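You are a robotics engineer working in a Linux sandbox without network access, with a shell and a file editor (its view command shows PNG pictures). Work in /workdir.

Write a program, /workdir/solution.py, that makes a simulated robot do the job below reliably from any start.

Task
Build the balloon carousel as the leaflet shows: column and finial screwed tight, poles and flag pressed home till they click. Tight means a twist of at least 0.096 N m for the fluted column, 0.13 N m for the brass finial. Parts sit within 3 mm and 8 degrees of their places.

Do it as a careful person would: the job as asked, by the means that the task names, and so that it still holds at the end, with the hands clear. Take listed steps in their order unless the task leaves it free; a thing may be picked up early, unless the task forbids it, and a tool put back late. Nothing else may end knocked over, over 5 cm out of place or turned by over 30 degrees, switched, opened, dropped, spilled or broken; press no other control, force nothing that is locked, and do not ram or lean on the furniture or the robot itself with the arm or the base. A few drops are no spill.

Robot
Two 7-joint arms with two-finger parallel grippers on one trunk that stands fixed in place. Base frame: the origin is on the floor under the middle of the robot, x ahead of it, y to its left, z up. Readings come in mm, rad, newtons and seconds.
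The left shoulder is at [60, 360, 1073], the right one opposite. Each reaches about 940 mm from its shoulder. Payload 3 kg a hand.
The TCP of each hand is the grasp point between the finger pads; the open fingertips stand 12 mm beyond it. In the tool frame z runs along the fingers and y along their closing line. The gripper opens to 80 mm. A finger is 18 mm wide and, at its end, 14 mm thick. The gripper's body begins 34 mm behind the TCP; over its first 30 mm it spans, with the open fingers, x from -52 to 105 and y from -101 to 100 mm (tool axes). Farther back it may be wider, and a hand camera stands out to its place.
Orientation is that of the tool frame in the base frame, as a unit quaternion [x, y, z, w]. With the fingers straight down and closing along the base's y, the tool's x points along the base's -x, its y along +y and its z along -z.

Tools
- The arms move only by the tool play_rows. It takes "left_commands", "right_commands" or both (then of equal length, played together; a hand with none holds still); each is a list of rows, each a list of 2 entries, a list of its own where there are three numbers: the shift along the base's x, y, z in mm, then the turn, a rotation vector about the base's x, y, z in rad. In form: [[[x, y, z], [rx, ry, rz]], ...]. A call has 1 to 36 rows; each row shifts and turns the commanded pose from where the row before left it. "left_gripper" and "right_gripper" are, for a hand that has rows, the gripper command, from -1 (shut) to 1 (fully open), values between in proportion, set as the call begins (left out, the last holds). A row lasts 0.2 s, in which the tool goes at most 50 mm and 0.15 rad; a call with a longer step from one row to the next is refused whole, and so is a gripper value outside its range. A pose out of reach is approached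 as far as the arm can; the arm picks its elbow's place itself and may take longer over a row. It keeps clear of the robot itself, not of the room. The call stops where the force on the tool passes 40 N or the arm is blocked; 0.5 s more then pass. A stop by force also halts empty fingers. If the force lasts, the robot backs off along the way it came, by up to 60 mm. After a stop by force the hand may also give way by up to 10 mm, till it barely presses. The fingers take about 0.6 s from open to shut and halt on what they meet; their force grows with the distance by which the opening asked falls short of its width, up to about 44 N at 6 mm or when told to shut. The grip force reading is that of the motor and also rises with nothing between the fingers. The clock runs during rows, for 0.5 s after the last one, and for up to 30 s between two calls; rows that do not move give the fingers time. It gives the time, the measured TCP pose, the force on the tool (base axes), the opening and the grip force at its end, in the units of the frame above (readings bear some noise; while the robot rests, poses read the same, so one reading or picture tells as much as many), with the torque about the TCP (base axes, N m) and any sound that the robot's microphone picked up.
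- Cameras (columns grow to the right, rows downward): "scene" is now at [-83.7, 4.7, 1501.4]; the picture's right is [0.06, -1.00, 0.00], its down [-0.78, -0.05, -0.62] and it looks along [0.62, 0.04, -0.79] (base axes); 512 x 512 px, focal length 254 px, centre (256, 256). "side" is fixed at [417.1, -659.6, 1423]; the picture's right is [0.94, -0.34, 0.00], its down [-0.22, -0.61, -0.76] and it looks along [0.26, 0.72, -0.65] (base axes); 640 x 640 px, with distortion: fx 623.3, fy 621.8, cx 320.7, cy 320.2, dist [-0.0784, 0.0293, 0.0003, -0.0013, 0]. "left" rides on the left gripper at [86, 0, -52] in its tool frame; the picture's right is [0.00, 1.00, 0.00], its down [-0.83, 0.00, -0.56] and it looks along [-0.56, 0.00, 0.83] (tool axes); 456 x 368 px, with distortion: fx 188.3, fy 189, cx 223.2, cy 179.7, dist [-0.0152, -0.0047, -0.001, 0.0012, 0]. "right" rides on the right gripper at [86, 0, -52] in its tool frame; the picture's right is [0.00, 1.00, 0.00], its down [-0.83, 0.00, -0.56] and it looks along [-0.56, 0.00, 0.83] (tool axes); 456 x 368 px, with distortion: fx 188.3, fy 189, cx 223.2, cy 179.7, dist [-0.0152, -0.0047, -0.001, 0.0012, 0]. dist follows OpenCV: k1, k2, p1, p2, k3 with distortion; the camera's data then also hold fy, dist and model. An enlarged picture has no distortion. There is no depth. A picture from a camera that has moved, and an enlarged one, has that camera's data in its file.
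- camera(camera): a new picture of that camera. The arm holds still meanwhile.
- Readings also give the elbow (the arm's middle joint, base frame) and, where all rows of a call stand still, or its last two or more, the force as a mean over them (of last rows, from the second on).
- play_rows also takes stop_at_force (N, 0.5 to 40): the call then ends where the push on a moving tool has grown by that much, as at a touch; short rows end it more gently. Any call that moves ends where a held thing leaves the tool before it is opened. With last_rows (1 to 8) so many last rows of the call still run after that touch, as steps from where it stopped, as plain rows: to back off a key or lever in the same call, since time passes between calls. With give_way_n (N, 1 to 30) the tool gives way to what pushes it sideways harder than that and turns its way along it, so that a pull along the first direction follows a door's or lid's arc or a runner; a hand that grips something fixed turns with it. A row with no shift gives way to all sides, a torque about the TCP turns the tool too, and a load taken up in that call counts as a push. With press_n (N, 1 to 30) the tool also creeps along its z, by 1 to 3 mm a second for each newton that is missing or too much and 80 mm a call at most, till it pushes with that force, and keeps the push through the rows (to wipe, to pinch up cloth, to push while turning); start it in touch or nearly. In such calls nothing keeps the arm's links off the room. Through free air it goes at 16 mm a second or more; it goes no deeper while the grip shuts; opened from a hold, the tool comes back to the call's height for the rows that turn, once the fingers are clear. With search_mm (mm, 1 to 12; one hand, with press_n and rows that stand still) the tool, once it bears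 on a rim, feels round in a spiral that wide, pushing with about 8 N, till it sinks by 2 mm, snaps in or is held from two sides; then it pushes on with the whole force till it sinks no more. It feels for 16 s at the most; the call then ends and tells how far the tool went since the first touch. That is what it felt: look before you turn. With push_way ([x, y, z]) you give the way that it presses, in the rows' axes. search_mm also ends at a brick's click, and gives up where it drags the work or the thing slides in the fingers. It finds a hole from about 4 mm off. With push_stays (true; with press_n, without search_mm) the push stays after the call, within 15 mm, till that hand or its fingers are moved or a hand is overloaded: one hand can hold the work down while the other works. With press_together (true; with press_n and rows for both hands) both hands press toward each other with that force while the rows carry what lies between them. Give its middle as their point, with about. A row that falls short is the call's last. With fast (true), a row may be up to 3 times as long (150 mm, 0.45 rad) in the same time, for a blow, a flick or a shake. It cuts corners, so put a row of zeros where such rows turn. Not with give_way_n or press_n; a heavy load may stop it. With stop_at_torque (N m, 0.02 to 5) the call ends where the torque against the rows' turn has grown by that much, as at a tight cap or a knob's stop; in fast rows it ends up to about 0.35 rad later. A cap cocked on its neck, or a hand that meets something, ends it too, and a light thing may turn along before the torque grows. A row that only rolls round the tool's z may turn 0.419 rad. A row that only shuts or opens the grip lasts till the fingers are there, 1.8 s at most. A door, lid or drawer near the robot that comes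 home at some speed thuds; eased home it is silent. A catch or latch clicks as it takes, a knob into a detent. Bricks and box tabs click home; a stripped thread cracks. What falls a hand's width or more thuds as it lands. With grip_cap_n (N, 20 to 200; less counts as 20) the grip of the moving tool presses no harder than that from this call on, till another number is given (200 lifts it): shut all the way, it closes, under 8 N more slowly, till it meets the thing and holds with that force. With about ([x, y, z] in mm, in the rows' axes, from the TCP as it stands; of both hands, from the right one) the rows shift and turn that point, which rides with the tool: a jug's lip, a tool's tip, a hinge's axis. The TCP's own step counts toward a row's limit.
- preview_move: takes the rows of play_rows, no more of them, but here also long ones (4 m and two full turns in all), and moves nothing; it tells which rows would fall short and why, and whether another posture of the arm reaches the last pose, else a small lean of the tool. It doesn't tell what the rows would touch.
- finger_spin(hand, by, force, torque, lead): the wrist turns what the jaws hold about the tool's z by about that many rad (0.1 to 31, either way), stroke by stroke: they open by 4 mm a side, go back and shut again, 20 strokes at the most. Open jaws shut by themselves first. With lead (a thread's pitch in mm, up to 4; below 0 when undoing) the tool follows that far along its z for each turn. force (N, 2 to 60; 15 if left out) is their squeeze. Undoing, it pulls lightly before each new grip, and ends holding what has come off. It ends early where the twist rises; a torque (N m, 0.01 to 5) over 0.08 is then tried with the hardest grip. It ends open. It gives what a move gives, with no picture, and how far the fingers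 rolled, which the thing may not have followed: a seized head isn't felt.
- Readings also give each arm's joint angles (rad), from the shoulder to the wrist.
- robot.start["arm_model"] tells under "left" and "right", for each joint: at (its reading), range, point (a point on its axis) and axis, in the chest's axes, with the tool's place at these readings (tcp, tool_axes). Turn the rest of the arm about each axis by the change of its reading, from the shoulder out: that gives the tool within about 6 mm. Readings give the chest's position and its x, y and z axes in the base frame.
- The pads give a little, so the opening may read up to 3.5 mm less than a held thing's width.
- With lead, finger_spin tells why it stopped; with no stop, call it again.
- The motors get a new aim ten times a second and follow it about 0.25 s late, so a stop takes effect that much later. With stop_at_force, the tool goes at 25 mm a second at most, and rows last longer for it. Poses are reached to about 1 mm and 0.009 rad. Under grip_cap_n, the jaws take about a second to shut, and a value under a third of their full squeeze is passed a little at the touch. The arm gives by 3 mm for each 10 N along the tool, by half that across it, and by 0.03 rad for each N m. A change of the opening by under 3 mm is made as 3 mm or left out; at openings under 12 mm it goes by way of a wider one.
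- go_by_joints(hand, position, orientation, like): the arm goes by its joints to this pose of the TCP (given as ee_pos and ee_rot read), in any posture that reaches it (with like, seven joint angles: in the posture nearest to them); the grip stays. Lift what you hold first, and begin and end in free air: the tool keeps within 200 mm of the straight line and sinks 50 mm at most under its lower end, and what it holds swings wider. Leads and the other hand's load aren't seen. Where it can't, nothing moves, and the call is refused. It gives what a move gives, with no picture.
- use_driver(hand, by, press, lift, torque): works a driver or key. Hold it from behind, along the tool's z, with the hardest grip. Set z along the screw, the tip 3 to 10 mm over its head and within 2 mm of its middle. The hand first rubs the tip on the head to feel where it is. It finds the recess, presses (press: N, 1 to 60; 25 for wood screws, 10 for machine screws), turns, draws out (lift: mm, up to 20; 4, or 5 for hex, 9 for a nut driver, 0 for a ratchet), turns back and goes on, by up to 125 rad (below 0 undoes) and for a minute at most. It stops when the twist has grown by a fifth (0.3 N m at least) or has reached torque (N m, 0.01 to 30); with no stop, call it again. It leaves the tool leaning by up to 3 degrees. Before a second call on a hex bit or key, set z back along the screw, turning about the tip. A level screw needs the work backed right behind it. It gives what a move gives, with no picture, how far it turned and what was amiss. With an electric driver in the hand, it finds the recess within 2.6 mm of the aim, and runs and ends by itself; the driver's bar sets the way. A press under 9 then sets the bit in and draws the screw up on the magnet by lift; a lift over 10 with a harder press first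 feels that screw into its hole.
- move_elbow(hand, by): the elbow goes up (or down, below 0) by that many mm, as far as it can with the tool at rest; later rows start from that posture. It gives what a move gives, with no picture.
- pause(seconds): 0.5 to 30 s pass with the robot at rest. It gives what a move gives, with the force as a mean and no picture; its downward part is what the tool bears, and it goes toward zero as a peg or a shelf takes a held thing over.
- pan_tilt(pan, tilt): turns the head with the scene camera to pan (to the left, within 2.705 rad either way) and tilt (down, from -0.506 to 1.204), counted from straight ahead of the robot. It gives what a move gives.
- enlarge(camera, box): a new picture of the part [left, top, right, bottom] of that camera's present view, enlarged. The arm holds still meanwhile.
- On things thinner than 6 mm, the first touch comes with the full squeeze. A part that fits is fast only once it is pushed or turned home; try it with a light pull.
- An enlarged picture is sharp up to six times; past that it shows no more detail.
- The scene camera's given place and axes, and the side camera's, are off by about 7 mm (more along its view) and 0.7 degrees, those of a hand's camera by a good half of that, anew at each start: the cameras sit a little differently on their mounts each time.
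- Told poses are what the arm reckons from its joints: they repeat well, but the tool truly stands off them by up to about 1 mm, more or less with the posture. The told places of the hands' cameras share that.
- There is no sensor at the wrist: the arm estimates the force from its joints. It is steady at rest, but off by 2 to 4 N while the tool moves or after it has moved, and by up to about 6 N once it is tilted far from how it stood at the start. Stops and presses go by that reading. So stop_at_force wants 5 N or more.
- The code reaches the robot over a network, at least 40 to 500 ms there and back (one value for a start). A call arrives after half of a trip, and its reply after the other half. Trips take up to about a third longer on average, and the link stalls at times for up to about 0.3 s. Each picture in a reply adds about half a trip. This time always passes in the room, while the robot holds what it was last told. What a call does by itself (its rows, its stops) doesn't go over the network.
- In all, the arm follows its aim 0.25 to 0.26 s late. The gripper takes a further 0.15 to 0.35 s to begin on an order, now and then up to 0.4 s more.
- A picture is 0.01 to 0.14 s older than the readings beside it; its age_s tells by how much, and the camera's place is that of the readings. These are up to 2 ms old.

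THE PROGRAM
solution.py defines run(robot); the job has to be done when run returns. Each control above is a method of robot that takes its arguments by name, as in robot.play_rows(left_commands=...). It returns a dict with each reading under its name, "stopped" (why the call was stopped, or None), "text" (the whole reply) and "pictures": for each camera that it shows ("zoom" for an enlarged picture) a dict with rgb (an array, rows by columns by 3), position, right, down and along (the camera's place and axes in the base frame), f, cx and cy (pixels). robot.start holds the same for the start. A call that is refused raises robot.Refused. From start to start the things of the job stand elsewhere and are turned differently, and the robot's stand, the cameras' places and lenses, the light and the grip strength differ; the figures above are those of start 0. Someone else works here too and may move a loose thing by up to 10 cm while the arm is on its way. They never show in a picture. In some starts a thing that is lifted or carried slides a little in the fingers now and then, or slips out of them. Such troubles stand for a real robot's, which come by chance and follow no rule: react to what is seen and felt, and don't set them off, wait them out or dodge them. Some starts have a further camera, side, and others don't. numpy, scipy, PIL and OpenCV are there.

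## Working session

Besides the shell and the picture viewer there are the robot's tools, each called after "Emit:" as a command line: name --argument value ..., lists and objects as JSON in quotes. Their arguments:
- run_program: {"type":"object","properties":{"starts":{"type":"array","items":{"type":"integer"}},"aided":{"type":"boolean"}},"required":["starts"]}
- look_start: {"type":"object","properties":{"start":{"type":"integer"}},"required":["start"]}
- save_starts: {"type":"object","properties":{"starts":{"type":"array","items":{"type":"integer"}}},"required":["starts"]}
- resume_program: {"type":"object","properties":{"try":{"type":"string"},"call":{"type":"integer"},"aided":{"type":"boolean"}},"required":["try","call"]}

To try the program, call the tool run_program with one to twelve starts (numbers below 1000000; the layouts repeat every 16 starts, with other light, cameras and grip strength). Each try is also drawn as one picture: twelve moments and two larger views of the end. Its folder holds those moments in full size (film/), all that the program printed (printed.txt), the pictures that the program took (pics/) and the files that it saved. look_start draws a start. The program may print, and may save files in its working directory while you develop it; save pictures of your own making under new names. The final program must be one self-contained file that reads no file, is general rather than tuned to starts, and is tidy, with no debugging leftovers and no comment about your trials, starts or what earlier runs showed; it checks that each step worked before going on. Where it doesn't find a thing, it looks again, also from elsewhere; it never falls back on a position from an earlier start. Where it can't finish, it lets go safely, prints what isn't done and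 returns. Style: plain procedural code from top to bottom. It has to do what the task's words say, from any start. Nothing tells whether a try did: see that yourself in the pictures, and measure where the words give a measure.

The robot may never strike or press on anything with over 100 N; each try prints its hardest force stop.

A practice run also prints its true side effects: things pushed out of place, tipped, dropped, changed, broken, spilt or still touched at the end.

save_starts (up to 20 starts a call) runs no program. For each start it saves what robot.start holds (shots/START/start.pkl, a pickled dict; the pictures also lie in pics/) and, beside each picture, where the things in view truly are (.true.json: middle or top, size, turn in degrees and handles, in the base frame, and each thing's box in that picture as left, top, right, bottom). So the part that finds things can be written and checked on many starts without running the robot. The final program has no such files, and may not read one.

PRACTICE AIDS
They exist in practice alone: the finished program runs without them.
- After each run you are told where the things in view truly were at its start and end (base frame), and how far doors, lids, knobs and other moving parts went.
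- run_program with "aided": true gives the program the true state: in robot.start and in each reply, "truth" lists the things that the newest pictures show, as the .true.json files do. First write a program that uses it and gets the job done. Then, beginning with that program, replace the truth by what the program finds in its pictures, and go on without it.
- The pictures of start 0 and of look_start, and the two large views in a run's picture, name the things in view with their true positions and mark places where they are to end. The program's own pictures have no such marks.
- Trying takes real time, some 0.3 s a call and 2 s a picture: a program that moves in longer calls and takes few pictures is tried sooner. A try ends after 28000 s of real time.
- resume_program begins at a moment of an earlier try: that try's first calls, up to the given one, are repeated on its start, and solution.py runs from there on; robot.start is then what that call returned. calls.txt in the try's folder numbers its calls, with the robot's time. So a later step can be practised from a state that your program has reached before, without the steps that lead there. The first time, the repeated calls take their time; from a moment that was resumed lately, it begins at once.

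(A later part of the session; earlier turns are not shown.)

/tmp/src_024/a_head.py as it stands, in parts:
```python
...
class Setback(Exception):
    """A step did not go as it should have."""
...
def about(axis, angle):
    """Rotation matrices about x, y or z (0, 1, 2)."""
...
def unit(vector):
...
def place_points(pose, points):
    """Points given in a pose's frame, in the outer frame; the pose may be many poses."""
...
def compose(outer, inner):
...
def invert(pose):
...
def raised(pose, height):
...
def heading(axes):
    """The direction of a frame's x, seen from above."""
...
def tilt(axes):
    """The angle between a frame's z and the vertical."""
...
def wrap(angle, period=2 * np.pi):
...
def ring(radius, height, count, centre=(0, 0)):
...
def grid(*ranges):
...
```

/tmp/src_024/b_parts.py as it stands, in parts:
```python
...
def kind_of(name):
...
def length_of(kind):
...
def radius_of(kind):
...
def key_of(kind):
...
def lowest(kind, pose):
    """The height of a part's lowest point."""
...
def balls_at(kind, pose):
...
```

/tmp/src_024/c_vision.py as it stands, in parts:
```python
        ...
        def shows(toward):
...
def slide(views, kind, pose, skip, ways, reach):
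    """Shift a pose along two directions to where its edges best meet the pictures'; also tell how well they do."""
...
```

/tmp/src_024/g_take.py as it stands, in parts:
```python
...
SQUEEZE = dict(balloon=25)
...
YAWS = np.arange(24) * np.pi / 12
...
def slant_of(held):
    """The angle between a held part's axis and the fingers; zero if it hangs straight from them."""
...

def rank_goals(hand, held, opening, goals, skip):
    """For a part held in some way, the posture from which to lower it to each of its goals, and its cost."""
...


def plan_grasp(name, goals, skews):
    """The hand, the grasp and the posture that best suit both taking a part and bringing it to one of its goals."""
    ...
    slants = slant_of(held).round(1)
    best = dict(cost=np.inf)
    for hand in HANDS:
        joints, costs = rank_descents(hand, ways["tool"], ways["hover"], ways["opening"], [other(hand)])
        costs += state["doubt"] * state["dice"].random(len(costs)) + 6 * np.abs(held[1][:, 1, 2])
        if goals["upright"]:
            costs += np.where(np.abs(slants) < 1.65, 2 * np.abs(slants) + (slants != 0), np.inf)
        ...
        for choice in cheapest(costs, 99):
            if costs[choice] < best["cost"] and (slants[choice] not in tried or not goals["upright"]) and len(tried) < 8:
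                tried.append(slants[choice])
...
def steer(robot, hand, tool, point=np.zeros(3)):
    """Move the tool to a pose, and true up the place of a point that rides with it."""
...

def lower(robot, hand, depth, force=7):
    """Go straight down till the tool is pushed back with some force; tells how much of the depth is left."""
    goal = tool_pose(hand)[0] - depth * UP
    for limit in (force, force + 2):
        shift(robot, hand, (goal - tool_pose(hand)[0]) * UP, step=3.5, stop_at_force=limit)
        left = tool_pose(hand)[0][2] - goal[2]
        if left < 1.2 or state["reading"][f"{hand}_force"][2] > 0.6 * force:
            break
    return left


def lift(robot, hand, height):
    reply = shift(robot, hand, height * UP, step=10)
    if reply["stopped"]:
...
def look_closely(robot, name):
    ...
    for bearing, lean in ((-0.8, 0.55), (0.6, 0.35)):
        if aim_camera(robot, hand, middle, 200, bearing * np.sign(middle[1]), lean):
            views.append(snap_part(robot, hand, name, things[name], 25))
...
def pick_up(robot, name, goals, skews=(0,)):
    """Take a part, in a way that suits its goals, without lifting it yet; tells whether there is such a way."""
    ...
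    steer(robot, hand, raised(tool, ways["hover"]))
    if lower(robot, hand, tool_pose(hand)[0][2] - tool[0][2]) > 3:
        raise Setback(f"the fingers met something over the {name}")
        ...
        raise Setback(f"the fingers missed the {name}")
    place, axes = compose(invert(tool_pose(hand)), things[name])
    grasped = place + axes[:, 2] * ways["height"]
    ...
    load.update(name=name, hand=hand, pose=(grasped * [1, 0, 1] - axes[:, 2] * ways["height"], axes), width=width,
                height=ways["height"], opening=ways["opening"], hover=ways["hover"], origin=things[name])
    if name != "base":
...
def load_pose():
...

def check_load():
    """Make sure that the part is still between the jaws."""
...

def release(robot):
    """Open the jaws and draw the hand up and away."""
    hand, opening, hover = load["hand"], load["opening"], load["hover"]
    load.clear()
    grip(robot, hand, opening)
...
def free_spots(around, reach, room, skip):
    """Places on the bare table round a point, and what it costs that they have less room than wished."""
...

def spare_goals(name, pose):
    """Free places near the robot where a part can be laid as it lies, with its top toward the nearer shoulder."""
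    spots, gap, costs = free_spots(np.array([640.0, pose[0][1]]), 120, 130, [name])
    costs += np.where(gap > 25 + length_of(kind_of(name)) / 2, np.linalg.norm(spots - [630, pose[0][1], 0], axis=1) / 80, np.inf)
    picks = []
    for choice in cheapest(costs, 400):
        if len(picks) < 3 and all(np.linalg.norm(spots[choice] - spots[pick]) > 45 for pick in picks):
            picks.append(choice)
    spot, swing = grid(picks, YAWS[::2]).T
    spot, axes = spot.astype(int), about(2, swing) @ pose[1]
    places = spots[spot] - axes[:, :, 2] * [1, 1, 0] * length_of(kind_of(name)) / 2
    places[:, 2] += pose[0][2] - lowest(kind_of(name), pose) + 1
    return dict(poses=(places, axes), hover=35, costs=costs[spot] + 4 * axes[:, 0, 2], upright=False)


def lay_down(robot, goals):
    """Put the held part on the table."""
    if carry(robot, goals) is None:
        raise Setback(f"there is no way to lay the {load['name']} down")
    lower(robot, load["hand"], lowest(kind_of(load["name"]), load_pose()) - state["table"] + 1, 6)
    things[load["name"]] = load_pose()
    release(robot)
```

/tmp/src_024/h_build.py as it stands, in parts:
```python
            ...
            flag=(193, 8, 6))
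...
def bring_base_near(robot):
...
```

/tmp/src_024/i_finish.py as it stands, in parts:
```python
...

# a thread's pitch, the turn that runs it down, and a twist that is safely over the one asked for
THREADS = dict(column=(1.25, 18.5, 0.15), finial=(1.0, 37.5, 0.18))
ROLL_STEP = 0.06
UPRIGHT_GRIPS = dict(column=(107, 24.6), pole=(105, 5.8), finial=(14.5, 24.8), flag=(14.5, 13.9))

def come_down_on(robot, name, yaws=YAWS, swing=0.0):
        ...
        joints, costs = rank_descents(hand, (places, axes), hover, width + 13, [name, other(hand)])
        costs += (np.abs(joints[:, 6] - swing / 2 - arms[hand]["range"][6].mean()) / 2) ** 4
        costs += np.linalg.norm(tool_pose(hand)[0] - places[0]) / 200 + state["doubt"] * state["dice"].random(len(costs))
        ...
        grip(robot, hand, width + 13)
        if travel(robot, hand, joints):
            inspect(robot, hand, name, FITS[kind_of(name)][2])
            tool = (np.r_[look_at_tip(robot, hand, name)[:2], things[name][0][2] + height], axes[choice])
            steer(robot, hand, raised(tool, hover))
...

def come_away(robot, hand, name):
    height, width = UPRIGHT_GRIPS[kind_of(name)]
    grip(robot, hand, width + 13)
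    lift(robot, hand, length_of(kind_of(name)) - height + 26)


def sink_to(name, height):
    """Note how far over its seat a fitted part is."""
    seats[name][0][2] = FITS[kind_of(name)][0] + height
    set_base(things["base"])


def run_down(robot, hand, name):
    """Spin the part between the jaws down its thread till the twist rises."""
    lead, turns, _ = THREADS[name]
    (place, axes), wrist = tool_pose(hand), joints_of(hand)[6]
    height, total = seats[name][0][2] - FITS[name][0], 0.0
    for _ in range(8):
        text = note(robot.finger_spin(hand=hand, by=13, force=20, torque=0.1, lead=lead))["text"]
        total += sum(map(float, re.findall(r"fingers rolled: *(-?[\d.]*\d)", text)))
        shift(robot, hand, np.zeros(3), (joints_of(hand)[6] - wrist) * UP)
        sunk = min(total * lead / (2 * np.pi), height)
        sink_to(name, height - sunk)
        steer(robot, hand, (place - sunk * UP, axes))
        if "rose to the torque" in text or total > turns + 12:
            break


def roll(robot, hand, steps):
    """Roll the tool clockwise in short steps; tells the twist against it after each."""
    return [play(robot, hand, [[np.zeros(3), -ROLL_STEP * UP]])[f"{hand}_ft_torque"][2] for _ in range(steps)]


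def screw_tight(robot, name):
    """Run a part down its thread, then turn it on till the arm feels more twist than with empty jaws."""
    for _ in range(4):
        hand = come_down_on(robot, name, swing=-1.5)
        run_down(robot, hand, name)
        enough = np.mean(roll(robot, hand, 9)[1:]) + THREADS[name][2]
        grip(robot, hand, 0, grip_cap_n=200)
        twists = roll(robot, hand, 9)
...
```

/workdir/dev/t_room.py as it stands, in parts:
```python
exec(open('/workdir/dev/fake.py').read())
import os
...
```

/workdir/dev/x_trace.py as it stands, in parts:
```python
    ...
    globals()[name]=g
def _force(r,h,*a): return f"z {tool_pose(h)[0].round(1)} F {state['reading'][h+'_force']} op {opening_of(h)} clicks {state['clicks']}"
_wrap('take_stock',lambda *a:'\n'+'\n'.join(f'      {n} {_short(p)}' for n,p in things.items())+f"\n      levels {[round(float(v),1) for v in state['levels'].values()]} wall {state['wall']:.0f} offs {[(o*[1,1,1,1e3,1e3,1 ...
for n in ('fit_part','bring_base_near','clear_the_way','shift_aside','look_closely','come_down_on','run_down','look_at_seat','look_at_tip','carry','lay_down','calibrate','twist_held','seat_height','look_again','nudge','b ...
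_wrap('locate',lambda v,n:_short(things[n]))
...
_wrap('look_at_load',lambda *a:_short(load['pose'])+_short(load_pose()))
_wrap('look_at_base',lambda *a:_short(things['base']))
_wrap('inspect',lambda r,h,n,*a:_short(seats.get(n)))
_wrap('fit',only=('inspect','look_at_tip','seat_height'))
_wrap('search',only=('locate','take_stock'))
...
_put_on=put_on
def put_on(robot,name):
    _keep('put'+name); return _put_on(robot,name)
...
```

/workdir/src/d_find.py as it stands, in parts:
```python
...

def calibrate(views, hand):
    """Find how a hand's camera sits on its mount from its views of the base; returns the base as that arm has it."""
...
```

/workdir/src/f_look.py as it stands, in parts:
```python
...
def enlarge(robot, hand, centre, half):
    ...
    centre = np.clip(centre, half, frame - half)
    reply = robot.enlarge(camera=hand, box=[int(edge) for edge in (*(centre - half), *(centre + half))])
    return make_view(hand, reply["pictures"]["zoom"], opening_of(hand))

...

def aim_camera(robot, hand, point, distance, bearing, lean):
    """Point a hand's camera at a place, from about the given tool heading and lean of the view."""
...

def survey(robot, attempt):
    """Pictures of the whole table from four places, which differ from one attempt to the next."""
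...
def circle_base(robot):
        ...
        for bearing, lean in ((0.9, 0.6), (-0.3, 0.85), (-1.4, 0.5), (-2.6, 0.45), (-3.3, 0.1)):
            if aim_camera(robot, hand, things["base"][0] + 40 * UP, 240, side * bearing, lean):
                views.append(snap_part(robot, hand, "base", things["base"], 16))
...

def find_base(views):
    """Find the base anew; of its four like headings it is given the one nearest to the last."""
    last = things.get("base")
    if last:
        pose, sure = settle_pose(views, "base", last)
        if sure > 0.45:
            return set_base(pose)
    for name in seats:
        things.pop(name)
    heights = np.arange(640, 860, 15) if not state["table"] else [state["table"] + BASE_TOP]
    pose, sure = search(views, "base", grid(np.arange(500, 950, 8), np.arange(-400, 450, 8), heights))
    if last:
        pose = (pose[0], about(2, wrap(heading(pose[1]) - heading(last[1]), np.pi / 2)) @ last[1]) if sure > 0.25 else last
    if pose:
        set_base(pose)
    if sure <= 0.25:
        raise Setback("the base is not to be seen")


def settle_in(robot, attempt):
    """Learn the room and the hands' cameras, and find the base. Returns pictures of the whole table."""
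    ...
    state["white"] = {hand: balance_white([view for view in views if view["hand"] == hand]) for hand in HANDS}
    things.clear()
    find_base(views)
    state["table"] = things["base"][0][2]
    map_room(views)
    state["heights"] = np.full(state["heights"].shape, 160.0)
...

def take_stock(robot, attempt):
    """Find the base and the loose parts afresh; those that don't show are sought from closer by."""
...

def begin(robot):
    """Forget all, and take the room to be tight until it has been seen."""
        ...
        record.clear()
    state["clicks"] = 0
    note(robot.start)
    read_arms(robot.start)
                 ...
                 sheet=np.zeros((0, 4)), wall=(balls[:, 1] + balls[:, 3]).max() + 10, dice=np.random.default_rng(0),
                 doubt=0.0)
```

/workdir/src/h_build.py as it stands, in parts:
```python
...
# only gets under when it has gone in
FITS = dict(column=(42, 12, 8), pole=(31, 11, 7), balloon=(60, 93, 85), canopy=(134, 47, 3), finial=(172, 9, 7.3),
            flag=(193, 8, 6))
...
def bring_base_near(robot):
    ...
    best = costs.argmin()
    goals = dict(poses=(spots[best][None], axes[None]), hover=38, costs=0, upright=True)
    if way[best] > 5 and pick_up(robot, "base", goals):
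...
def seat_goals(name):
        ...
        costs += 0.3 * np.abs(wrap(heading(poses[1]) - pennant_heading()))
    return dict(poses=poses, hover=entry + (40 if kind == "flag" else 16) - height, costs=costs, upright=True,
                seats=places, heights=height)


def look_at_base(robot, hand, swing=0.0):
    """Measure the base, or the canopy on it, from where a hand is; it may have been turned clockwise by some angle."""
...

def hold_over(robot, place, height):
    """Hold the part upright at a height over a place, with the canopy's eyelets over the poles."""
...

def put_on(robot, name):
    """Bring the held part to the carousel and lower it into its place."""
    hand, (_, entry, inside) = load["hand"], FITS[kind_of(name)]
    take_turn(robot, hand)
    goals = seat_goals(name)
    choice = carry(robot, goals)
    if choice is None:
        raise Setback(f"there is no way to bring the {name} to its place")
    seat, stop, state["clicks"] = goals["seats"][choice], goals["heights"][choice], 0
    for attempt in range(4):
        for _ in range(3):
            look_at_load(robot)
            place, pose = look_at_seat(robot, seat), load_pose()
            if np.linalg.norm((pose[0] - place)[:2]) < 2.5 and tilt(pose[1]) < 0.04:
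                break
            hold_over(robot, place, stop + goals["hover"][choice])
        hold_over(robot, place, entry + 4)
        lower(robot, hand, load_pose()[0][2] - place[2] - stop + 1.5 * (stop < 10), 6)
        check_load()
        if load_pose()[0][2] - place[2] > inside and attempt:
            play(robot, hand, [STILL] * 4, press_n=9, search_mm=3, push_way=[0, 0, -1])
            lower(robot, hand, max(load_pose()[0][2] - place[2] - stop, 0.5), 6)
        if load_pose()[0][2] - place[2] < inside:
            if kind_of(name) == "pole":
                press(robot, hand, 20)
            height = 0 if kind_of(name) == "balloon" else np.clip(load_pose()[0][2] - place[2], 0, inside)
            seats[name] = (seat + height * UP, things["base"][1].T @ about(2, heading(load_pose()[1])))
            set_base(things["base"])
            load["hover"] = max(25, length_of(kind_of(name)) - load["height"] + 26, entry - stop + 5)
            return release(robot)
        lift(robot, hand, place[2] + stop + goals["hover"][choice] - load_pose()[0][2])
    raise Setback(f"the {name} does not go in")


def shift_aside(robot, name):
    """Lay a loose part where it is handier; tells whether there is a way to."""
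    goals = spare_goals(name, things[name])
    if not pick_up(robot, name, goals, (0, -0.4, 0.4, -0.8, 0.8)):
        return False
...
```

View /tmp/m1.png

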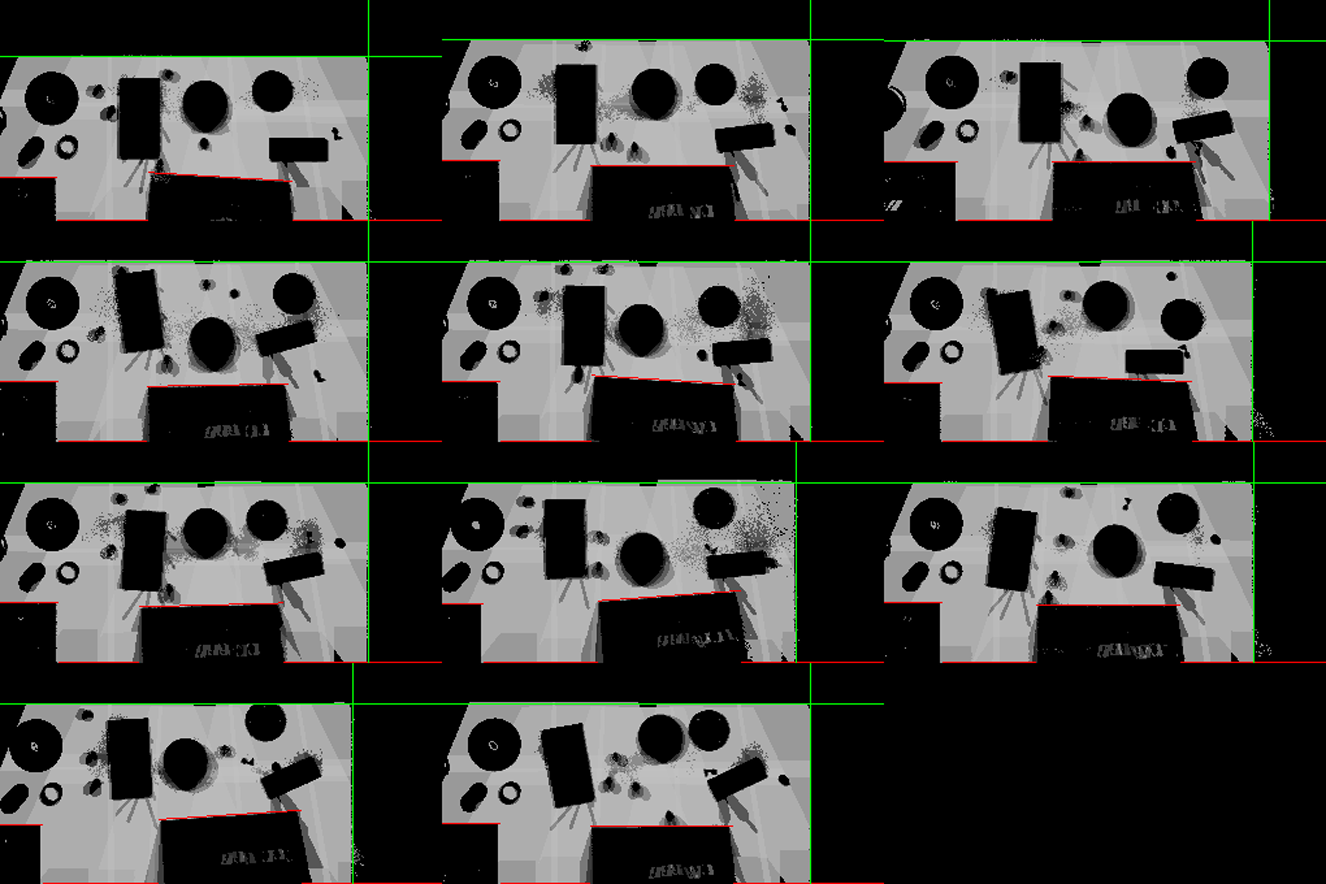

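```bash
cd /workdir && cat > /tmp/e2.py <<'EOF'
import sys; sys.path.insert(0,'/workdir/dev'); from ed import Ed
with Ed('src/d_find.py') as e:
    e.rep('''def calibrate(views, hand):''','''def base_turn(views, base, most):
    """By what angle, up to some, the base has to be turned for the pictures to show its brass and what stands on it."""
    angles = np.arange(-most, most, 0.02)
    bases = (np.tile(base[0], (len(angles), 1)), about(2, angles) @ base[1])
    mark_sight(views)
    score = colour_score(views, "base", bases) - 0.1 * np.abs(angles)
    for name, seat in seats.items():
        score += colour_score(views, name, compose(bases, seat))
    return angles[score.argmax()]


def hidden(eyes, points, skip):
    """For many places of a camera, whether a known part stands between it and a point."""
    balls = np.concatenate([state["sheet"][:1]] + [balls_at(kind_of(name), things[name]) for name in things.keys() - set(skip)])
    rays = unit(eyes - points)[:, None]
    offsets = balls[:, :3] - np.broadcast_to(points, eyes.shape)[:, None]
    along = (offsets * rays).sum(-1)
    return ((along > 12) & ((offsets ** 2).sum(-1) - along ** 2 < (balls[:, 3] + 3) ** 2)).any(1)


def calibrate(views, hand):''')
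with Ed('src/f_look.py') as e:
    e.rep('''    reply = robot.enlarge(camera=hand, box=[int(edge) for edge in (*(centre - half), *(centre + half))])
''','''    reply = listen(robot.enlarge(camera=hand, box=[int(edge) for edge in (*(centre - half), *(centre + half))]))
''')
    e.between('def aim_camera','def survey','''def aim_camera(robot, hand, point, distance, bearing, lean, name=None):
    """Point a hand's camera at a place or a part, from about the given tool heading and lean of the view."""
    off = grid(np.arange(-5, 6) * 0.25, [-0.4, -0.2, 0, 0.2, 0.4], [0, 35, 80])
    axes = about(2, bearing + off[:, 0]) @ about(1, CAMERA_LEAN - lean - off[:, 1]) @ FINGERS_DOWN
    eyes = point - (axes @ CAMERA_AXES[:, 2]) * (distance + off[:, 2:])
    costs = np.abs(off) @ [2, 2, 0.015] + 4 * hidden(eyes, point, [name])
    return reach_one(robot, hand, (eyes - axes @ CAMERA_AT, axes), costs)


''')
    e.rep('240, side * bearing, lean):','240, side * bearing, lean, "base"):')
    e.between('def find_base','def settle_in','''def find_base(views):
    """Find the base anew; of headings that look alike it is given the one nearest to the last."""
    last = things.get("base")
    pose, sure = settle_pose(views, "base", last) if last else (None, 0.0)
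    if sure < 0.45:
        for name in seats:
            del things[name]
        heights = np.arange(640, 860, 15) if not state["table"] else [state["table"] + BASE_TOP]
        pose, sure = search(views, "base", grid(np.arange(500, 950, 8), np.arange(-400, 450, 8), heights))
    if sure < 0.25:
        if last:
            set_base(last)
        raise Setback("the base is not to be seen")
    if last:
        axes = about(2, base_turn(views, (pose[0], last[1]), np.pi)) @ last[1]
        pose = fit(views_of(views, pose[0]), "base", (pose[0], axes), ["base"], [2, 2, 1, 0.002, 0.002, 0.05])[0]
    set_base(pose)


''')
    e.rep('''    things.clear()
    find_base(views)
''','''    things.clear()
    state["table"] = 0.0
    find_base(views)
''')
    e.between('def take_stock','def begin','''def shows_in_place(views, name):
    """Whether the pictures bear out that a part is where it is thought to be."""
    mark_sight(views, name)
    pose, sure = fit(views_of(views, things[name][0]), kind_of(name), things[name], [name], [1, 1, 1, 0.01, 0.01, 0.1])
    return sure * min(1.0, float(colour_score(views, name, pose))) > 0.3


def take_stock(robot, attempt):
    """Find the base and the loose parts afresh; those that don't show well are sought from closer by."""
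    if state["levels"]:
        views = survey(robot, attempt)
        find_base(views)
    else:
        views = settle_in(robot, attempt)
    if load:
        return
    doubted = state.pop("doubted", None)
    if doubted and not shows_in_place(views, doubted):
        del seats[doubted]
    loose = [name for name in SEARCH_ORDER if name not in seats]
    for name in loose:
        things.pop(name, None)
    places = grid([620, 820], np.linspace(-380, state["wall"] - 120, 4), [state["table"]])
    lost_at = np.r_[state.pop("lost_at", places[-1])[:2], state["table"]]
    places = [lost_at, lost_at, *places[np.argsort(np.linalg.norm(places - lost_at, axis=1))]]
    for count, place in enumerate([None, *places]):
        if place is not None:
            views += scan(robot, place, (attempt + count) % 3 * 1.3 - 1.3)
        map_table(views)
        for name in loose:
            if name not in things:
                pose, sure = search(views, name, spots_for(name))
                if sure > max(0.46 - 0.02 * count, 0.34):
                    things[name] = pose
        if all(name in things for name in loose):
            break
    map_table(views)


''')
    e.rep('''    state["clicks"] = 0
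''','')
    e.rep('''                 doubt=0.0)''','''                 doubt=0.0, clicked=False)''')
with Ed('src/g_take.py') as e:
    e.between('def rank_goals','def plan_grasp','''def sight_costs(tool, points):
    """For many poses of the tool, what it costs that its camera has a poor view of the carousel and of a point on it."""
    top = "canopy" if "canopy" in seats else "base"
    eyes, axes = compose(tool, (CAMERA_AT, CAMERA_AXES))
    rim = (things[top][0] + key_of(top) + ring(62, 0, 16) - eyes[:, None]) @ axes
    shown = (np.abs(rim[..., :2]) < rim[..., 2:] * [1.1, 0.9]).all(-1).mean(-1)
    steep = unit(eyes - points)[:, 2] > 0.96
    return np.where(shown < 0.3, np.inf, 2 * (1 - shown) + 1.5 * hidden(eyes, points, [top]) + steep)


def rank_goals(hand, held, opening, goals, skip):
    """For a part held in some way, the posture from which to lower it to each of its goals, and its cost."""
    tool = compose(goals["poses"], invert(held))
    joints, costs = rank_descents(hand, tool, goals["hover"], opening, skip)
    if "entries" in goals:
        costs += sight_costs(raised(tool, goals["hover"][:, None]), goals["entries"])
    return joints, costs + goals["costs"]


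''')
    e.rep('if goals["upright"]:','if upright:')
    e.rep('or not goals["upright"])','or not upright)')
    e.rep('''    best = dict(cost=np.inf)
''','''    best, upright = dict(cost=np.inf), "entries" in goals or name == "base"
''')
    e.between('def lower(','def lift(','''def lower(robot, hand, depth, force=7):
    """Go straight down till the tool is pushed back with some force; tells how much of the depth is left."""
    goal, before = tool_pose(hand)[0][2] - depth, np.inf
    for limit in range(force, force + 4):  # the arm's own friction can pass for a touch
        shift(robot, hand, (goal - tool_pose(hand)[0][2]) * UP, step=3.5, stop_at_force=limit)
        left = tool_pose(hand)[0][2] - goal
        if left < 1.2 or before - left < 1 or state["reading"][f"{hand}_force"][2] > 0.6 * limit:
            break
        before = left
    return left


''')
    e.rep('bearing * np.sign(middle[1]), lean):','bearing * np.sign(middle[1]), lean, name):')
    e.between('''    if lower(robot, hand, tool_pose(hand)[0][2] - tool[0][2]) > 3:''','''    place, axes = compose(invert(tool_pose(hand)), things[name])''','''    beyond = 0 if standing else 5  # by a fallen part the fingertips feel for the table
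    if lower(robot, hand, tool_pose(hand)[0][2] - tool[0][2] + beyond) > 3 + beyond:
        raise Setback(f"the fingers met something over the {name}")
    if state["reading"]["stopped"] or beyond:
        lift(robot, hand, 1.5 if state["reading"]["stopped"] else beyond)
    width = grip(robot, hand, 0, grip_cap_n=SQUEEZE.get(kind_of(name), 200))
    if state["reading"]["stopped"] or not max(1.2, ways["width"] - 6) < width < ways["width"] + 5:
        state["lost_at"] = things[name][0]
        raise Setback(f"the fingers missed the {name}")
''')
    e.rep('''hover=ways["hover"], origin=things[name])''','''hover=ways["hover"], origin=things[name], failures=0)''')
    e.between('def check_load','def release','''def still_held():
    """Whether a part is still between the jaws; if it has gone, its last place is noted."""
    if load and opening_of(load["hand"]) < max(0.9, load["width"] - 4.5):
        state["lost_at"] = load_pose()[0]
        load.clear()
    return bool(load)


def check_load():
    name = load["name"]
    if not still_held():
        raise Setback(f"the {name} slipped out of the fingers")


def fit_load(view, reach, swings):
    """The pose at which a view best shows the held part, which may have slid and swung; and how sure that is."""
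    name, kind, frame = load["name"], kind_of(load["name"]), view["tool"][1]
    if abs(slant_of(load["pose"])) < 0.03 and len(swings) == 1:
        ways, spread = frame.T[1:] * [[0.15], [1]], [0.25, 0.5, 4, 0.03, 0.03, 0.05]
    else:
        ways, spread = (frame @ CAMERA_AXES).T[:2] * [[0.3], [0.6]], [2, 0.5, 2, 0.03, 0.1, 0.03]
    poses = [compose(view["tool"], compose((np.zeros(3), about(1, swing)), load["pose"])) for swing in swings]
    poses = sorted((slide([view], kind, pose, [name], ways, reach) for pose in poses), key=lambda option: -option[1])
    return max((fit([view], kind, pose, [name], spread, frame, load["height"], (3, 2.5, 2, 1.5, 1, 0.6, 0.4))
                for pose, _ in poses[:3]), key=lambda option: option[1])


def look_at_load(robot):
    """Measure how the part sits in the fingers."""
    for reach, swings, enough in ((10, [0], 0.45), (25, np.arange(-4, 5) * 0.08, 0.33)):
        check_load()
        view = snap_part(robot, load["hand"], load["name"], load_pose(), reach)
        pose, sure = fit_load(view, reach, swings)
        if sure > enough:
            load["pose"] = compose(invert(view["tool"]), pose)
            return
        grip(robot, load["hand"], 0)
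    check_load()
    raise Setback(f"the {load['name']} does not sit well in the fingers")


def carry(robot, goals):
    """Bring the held part over the handiest of its goals; tells which that is, or None if none can be reached."""
    joints, costs = rank_goals(load["hand"], load["pose"], load["opening"], goals, [])
    costs += state["doubt"] * state["dice"].random(len(costs))
    choice = next((choice for choice in cheapest(costs, 8) if travel(robot, load["hand"], joints[choice])), None)
    check_load()
    return choice


''')
    e.between('def spare_goals',None,'''def spare_goals(name, pose):
    """Free places near the robot where a part can be laid as it lies, with its top toward the robot."""
    kind, wish = kind_of(name), np.array([630, 0.6 * pose[0][1], state["table"]])
    spots, gap, costs = free_spots(wish, 200, 130, [name])
    costs += np.linalg.norm(spots - wish, axis=1) / 80 + np.maximum(20 + max(length_of(kind) / 2, radius_of(kind)) - gap, 0)
    picks = []
    for choice in cheapest(costs, 600):
        if len(picks) < 4 and all(np.linalg.norm(spots[choice] - spots[pick]) > 50 for pick in picks):
            picks.append(choice)
    spot, swing = grid(picks, YAWS[::2]).T
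    spot, axes = spot.astype(int), about(2, swing) @ pose[1]
    places = spots[spot] - axes[:, :, 2] * [1, 1, 0] * length_of(kind) / 2
    places[:, 2] += pose[0][2] - lowest(kind, pose) + 1
    return dict(poses=(places, axes), hover=35, costs=costs[spot] + 4 * axes[:, 0, 2])


def lay_down(robot, *choices):
    """Put the held part down at the first set of goals that can be reached, or else where it is."""
    for goals in choices:
        if carry(robot, goals) is not None:
            break
    lower(robot, load["hand"], lowest(kind_of(load["name"]), load_pose()) - state["table"] + 1, 6)
    things[load["name"]] = load_pose()
    state["lost_at"] = load_pose()[0]
    release(robot)


def put_back(robot):
    """Put the held part where it came from, or else on a free place."""
    place, axes = load["origin"]
    lay_down(robot, dict(poses=(place[None], axes[None]), hover=25, costs=0), spare_goals(load["name"], load["origin"]))
''')
with Ed('src/h_build.py') as e:
    e.rep('finial=(172, 9, 7.3)','finial=(172, 9, 7.8)')
    e.rep(', hover=38, costs=0, upright=True)',', hover=38, costs=0)')
    e.rep('''        release(robot)
        look_at_base(robot, hand)
''','''        release(robot)
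        if not look_at_base(robot, hand):
            raise Setback("the base did not come along")
''')
    e.rep('''    return dict(poses=poses, hover=entry + (40 if kind == "flag" else 16) - height, costs=costs, upright=True,
                seats=places, heights=height)''','''    return dict(poses=poses, hover=entry + (40 if kind == "flag" else 16) - height, costs=costs, seats=places,
                heights=height, entries=place_points(things["base"], places + entry * UP))''')
    e.between('def look_at_base','def hold_over','''def look_at_base(robot, hand):
    """Measure the base, or the canopy on it, from where a hand is; tells whether it shows."""
    name = "canopy" if "canopy" in seats else "base"
    seat = seats.get(name, (np.zeros(3), LEVEL))
    place, axes = compose((np.r_[things["base"][0][:2], state["table"]], things["base"][1]), seat)
    view = snap(robot, hand, place + key_of(name) + ring(60, 0, 8), 14)
    for reach in (5, 16):
        pose = slide([view], name, (place, axes), [name], LEVEL[:2], reach)[0]
        swing = base_turn([view], compose(pose, invert(seat)), 0.6)
        pose, sure = max((fit([view], name, (pose[0], about(2, angle) @ axes), [name], [3, 3, 0.5, 0.002, 0.002, 0.1])
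                          for angle in ([0, swing] if abs(swing) > 0.03 else [0])), key=lambda option: option[1])
        if sure > 0.4:
            place, axes = compose(pose, invert(seat))
            set_base((place, about(2, heading(axes))))
            return True
    return False


def look_at_tip(robot, hand, name):
    """Measure the top end of a fitted part; where it doesn't show well, it is taken to stand straight on its seat."""
    kind = kind_of(name)
    tip = UP * length_of(kind)
    view = snap(robot, hand, place_points(things[name], np.array([tip, tip - 20 * UP])), 14)
    pose = slide([view], kind, things[name], [name], LEVEL[:2], 2)[0]
    pose, sure = fit([view], kind, pose, [name], [1.5, 1.5, 0.4, 0.003, 0.003, 0.01], reaches=(1.5, 1, 0.6, 0.4))
    thought, seen = (place_points(at, tip[None])[0] for at in (things[name], pose))
    return seen if sure > 0.55 and np.linalg.norm((seen - thought)[:2]) < 1.6 else thought


def look_at_seat(robot, seat):
    """Measure where the held part has to go."""
    hand, name = load["hand"], load["name"]
    things[name] = load_pose()
    try:
        if not look_at_base(robot, hand):
            raise Setback("the base is not where it was")
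        place = place_points(things["base"], seat[None])[0]
        post = {"finial": "column", "flag": "finial"}.get(name)
        if kind_of(name) == "balloon":
            post = min(POLES, key=lambda pole: np.linalg.norm(seats[pole][0] - seat))
        if post:
            place[:2] = look_at_tip(robot, hand, post)[:2]
        return place
    finally:
        del things[name]


def height_of(name):
    """How far over its seat a fitted part is."""
    return seats[name][0][2] - FITS[kind_of(name)][0]


def set_seat(name, height, axes=None):
    """Note how far over its seat a fitted part is, and how it is turned."""
    axes = seats[name][1] if axes is None else things["base"][1].T @ about(2, heading(axes))
    seats[name] = (np.r_[seats[name][0][:2], FITS[kind_of(name)][0] + max(height, 0)], axes)
    set_base(things["base"])


def gauge(robot, hand, name):
    """Measure a fitted part from where a hand is; tells whether it is seen to be in its place."""
    kind = kind_of(name)
    eye = compose(tool_pose(hand), (CAMERA_AT, CAMERA_AXES))[0]
    if unit(eye - things[name][0] - length_of(kind) * UP)[2] > 0.95 or not look_at_base(robot, hand):
        return False
    view = snap_part(robot, hand, name, things[name], 12)
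    pose = slide([view], kind, things[name], [name], np.array([UP, 0.2 * view["tool"][1][:, 1]]), 7)[0]
    pose, sure = fit([view], kind, pose, [name], [0.4, 0.4, 4, 0.02, 0.02, 0.3 if kind == "flag" else 0.01], pivot=0)
    height = pose[0][2] - things["base"][0][2] - FITS[kind][0]
    if sure > 0.33 and -2.5 < height < (2.5 if kind in ("balloon", "canopy") else FITS[kind][2]):
        set_seat(name, height, pose[1])
        return True
    return False


def inspect(robot, hand, name):
    """See that a part is in its place, if need be from other sides."""
    middle = things[name][0] + length_of(kind_of(name)) / 2 * UP
    inward = things["base"][0] - things[name][0] - 10 * toward_shoulder(hand, middle)
    bearing = np.arctan2(inward[1], inward[0])
    if gauge(robot, hand, name):
        return
    for swing in (0, -1.1, 1.1):
        if aim_camera(robot, hand, middle, 210, bearing + swing, 0.85, name) and gauge(robot, hand, name):
            return
    state.update(lost_at=middle, doubted=name)
    raise Setback(f"the {name} is not seen in its place")


def press(robot, hand):
    """Push down on what the jaws hold, harder and harder, till it clicks."""
    way = unit(0.18 * toward_shoulder(hand, tool_pose(hand)[0]) - UP)  # an arm under load creeps outward
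    for force in (12, 17, 22, 28):
        if not state["clicked"]:
            play(robot, hand, [STILL] * 9, press_n=force, push_way=way.tolist())


''')
    e.between('def put_on','def shift_aside','''def put_on(robot, name):
    """Bring the held part to the carousel and lower it into its place; if it meets the rim, try a little aside."""
    hand, kind = load["hand"], kind_of(name)
    _, entry, inside = FITS[kind]
    take_turn(robot, hand)
    goals = seat_goals(name)
    choice = carry(robot, goals)
    if choice is None:
        raise Setback(f"there is no way to bring the {name} to its place")
    seat, stop, hover = goals["seats"][choice], goals["heights"][choice], goals["hover"][choice]
    state["clicked"] = False
    for aside in (np.zeros(3), np.zeros(3), *ring(1.6, 0, 5)):
        for _ in range(3):
            look_at_load(robot)
            place, pose = look_at_seat(robot, seat), load_pose()
            if np.linalg.norm((pose[0] - place)[:2]) < 2.5 and tilt(pose[1]) < 0.04:
                break
            hold_over(robot, place, stop + hover)
        hold_over(robot, place + aside, entry + 4)
        lower(robot, hand, load_pose()[0][2] - place[2] - stop + 1.5 * (stop < 10), 6)
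        check_load()
        if kind in ("column", "pole") and load_pose()[0][2] - place[2] < inside:
            look_at_load(robot)  # it may have been pushed up between the pads
        if load_pose()[0][2] - place[2] < inside:
            if kind == "pole":
                press(robot, hand)
            seats[name] = (seat, LEVEL)
            set_seat(name, 0 if kind == "balloon" else load_pose()[0][2] - place[2], load_pose()[1])
            load["hover"] = max(25, length_of(kind) - load["height"] + 26, entry - stop + 5)
            return release(robot)
        lift(robot, hand, place[2] + stop + hover - load_pose()[0][2])
    raise Setback(f"the {name} does not go in")


''')
    e.rep('''    if not pick_up(robot, name, goals, (0, -0.4, 0.4, -0.8, 0.8)):''','''    if not pick_up(robot, name, goals, np.arange(-3, 5) * 0.4 if kind_of(name) == "balloon" else np.arange(-2, 3) * 0.4):''')
with Ed('src/i_finish.py') as e:
    e.between('# a thread','UPRIGHT_GRIPS','''THREADS = dict(column=(1.25, 18.5, 0.096), finial=(1.0, 37.5, 0.13))  # pitch, turn that runs it down, twist asked for
STROKE, STROKES = 0.16, 9
''')
    e.rep('joints[:, 6] - swing / 2 -','joints[:, 6] - sense_of(hand) * swing / 2 -')
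    e.rep('''        if travel(robot, hand, joints):
            inspect(robot, hand, name, FITS[kind_of(name)][2])
            tool''','''        arrived = travel(robot, hand, joints)
        if arrived and not gauge(robot, hand, name):
            inspect(robot, hand, name)
            arrived = travel(robot, hand, joints)
        if arrived:
            tool''')
    e.between('def come_away',None,'''def come_away(robot, hand, name):
    """Open the jaws round a fitted part, draw the hand up and look at the part."""
    height, width = UPRIGHT_GRIPS[kind_of(name)]
    grip(robot, hand, width + 13)
    lift(robot, hand, length_of(kind_of(name)) - height + 26)
    inspect(robot, hand, name)


def run_down(robot, hand, name):
    """Spin the part between the jaws down its thread till the twist rises."""
    lead, turns, _ = THREADS[name]
    (place, axes), wrist, height, total = tool_pose(hand), joints_of(hand)[6], height_of(name), 0.0
    for _ in range(8):
        text = note(robot.finger_spin(hand=hand, by=13, force=20, torque=0.1, lead=lead))["text"]
        total += sum(map(float, re.findall(r"fingers rolled: *(-?[\\d.]*\\d)", text)))
        shift(robot, hand, np.zeros(3), sense_of(hand) * (joints_of(hand)[6] - wrist) * UP)
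        sunk = min(total * lead / (2 * np.pi), height)
        set_seat(name, height - sunk)
        steer(robot, hand, (place - sunk * UP, axes))
        if "rose to the torque" in text or total > turns + 12:
            break


def tighten(robot, hand, name):
    """Turn the part on in short strokes with the hardest grip; tells the greatest twist that it took.

    The twist is the drop of the torque's reading as the jaws open, which leaves out the arm's own friction.
    """
    greatest = 0.0
    for stroke in range(STROKES):
        grip(robot, hand, 0, grip_cap_n=200)
        strained = shift(robot, hand, np.zeros(3), -STROKE * UP)[f"{hand}_ft_torque"][2]
        grip(robot, hand, UPRIGHT_GRIPS[name][1] + 8)
        greatest = max(greatest, strained - state["reading"][f"{hand}_ft_torque"][2])
        if greatest > THREADS[name][2] * (1.7 - 0.06 * stroke):
            break
    return greatest


def screw_tight(robot, name):
    """Screw a part down and tight, with some twist to spare."""
    twist = 0.0
    for spare in (1.2, 1.15, 1.1, 1.0):
        hand = come_down_on(robot, name, swing=-STROKE * STROKES)
        run_down(robot, hand, name)
        twist = max(twist, tighten(robot, hand, name))
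        come_away(robot, hand, name)
        if height_of(name) > 2.2:
            twist = 0.0
        if twist > spare * THREADS[name][2]:
            return
    raise Setback(f"the {name} does not get tight")


def press_home(robot, name):
    """Press a pole or the flag down till it clicks; the flag's pennant is first turned the way the leaflet shows."""
    def swing():
        return np.clip(wrap(pennant_heading() - heading(things[name][1])), -1.6, 1.6) if name == "flag" else 0.0

    presses = 0
    for _ in range(7):
        if state["clicked"] or (presses > 1 and height_of(name) < 1):
            return
        yaws = heading(things[name][1]) + np.array([0, np.pi]) if name == "flag" else YAWS
        hand = come_down_on(robot, name, yaws, swing())
        grip(robot, hand, 0, grip_cap_n=200)
        angle, before = swing(), tool_pose(hand)[1]
        shift(robot, hand, np.zeros(3), angle * UP)
        set_seat(name, height_of(name), tool_pose(hand)[1] @ before.T @ things[name][1])
        if abs(angle) < 0.3:
            press(robot, hand)
            presses += 1
        come_away(robot, hand, name)
    if not state["clicked"]:
        raise Setback(f"the {name} does not click")


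# ---------------------------------------------------------------- the job

STEPS = ("column", *POLES, *BALLOONS, "canopy", "finial", "flag")
PATIENCE = 8  # how often one step may go wrong


def fit_part(robot, name):
    """Do one step of the leaflet, from wherever it was left."""
    kind = kind_of(name)
    if name in seats:
        hand = "left" if things[name][0][1] > 0 else "right"
        take_turn(robot, hand)
    else:
        if not load:
            fetch(robot, name)
        hand = load["hand"]
        put_on(robot, name)
    inspect(robot, hand, name)
    if kind in THREADS:
        screw_tight(robot, name)
    elif kind in ("pole", "flag"):
        press_home(robot, name)
    set_seat(name, 0)


def back_off(robot):
    """Get the hands up from the work. A part is put back if it is held out of turn or has failed to go on twice."""
    note(robot.pause(seconds=1))
    if load:
        grip(robot, load["hand"], 0)
        load["failures"] += 1
    if load.get("name") == "base":
        load.clear()
    still_held()
    for hand in HANDS:
        if tool_pose(hand)[0][2] - state["table"] < 260:
            if not holds(hand):
                grip(robot, hand, min(80, opening_of(hand) + 13))
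            shift(robot, hand, 45 * UP, step=10)
    if still_held() and (load["failures"] > 1 or load["name"] != state["step"]):
        put_back(robot)


def finish(robot):
    """Put back what is still held and draw both arms back."""
    if still_held():
        put_back(robot)
    for hand in HANDS:
        park(robot, hand)


def run(robot):
    begin(robot)
    todo, attempt, failures = list(STEPS), 0, 0
    while todo and failures < PATIENCE:
        try:
            if attempt:
                back_off(robot)
            take_stock(robot, attempt)
            if not seats and not load:
                bring_base_near(robot)
                clear_the_way(robot)
            while todo:
                state["step"] = todo[0]
                fit_part(robot, todo[0])
                todo.pop(0)
                failures, state["doubt"] = 0, 0.0
        except Exception as trouble:
            print(f"Looking again: {trouble}.")
            attempt, failures = attempt + 1, failures + 1
            state["doubt"] += 0.7
    for step in (back_off, finish) if todo else (finish,):
        try:
            step(robot)
        except Exception as trouble:
            print(f"While drawing back: {trouble}.")
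    print("Not done: " + ", ".join(todo) if todo else "The carousel is built.")
''')
with Ed('src/f_look.py') as e:
    e.rep('doubt=0.0, clicked=False)','doubt=0.0, clicked=False, step=None)')
EOF
python3 /tmp/e2.py && sed -i "s/clicks {state\['clicks'\]}/clicked {state['clicked']}/; s/'twist_held','seat_height','look_again','nudge'/'tighten','gauge','base_turn','shows_in_place','put_back','find_base'/; s/only=('inspect','look_at_tip','seat_height')/only=('gauge','look_at_tip','look_at_base','shows_in_place')/" dev/x_trace.py && cat >> /tmp/ins.txt <<'EOF'
EOF
python3 - <<'EOF'
import sys; sys.path.insert(0,'/workdir/dev'); from ed import Ed
with Ed('dev/x_trace.py') as e:
    e.rep("_wrap('look_at_base',","_wrap('fit_load')\n_wrap('look_at_base',")
EOF
python3 dev/build.py dev/x_trace.py; python3 -m pyflakes solution.py 2>&1 | head
```

```text
2109 lines
python3.13: No module named pyflakes
```

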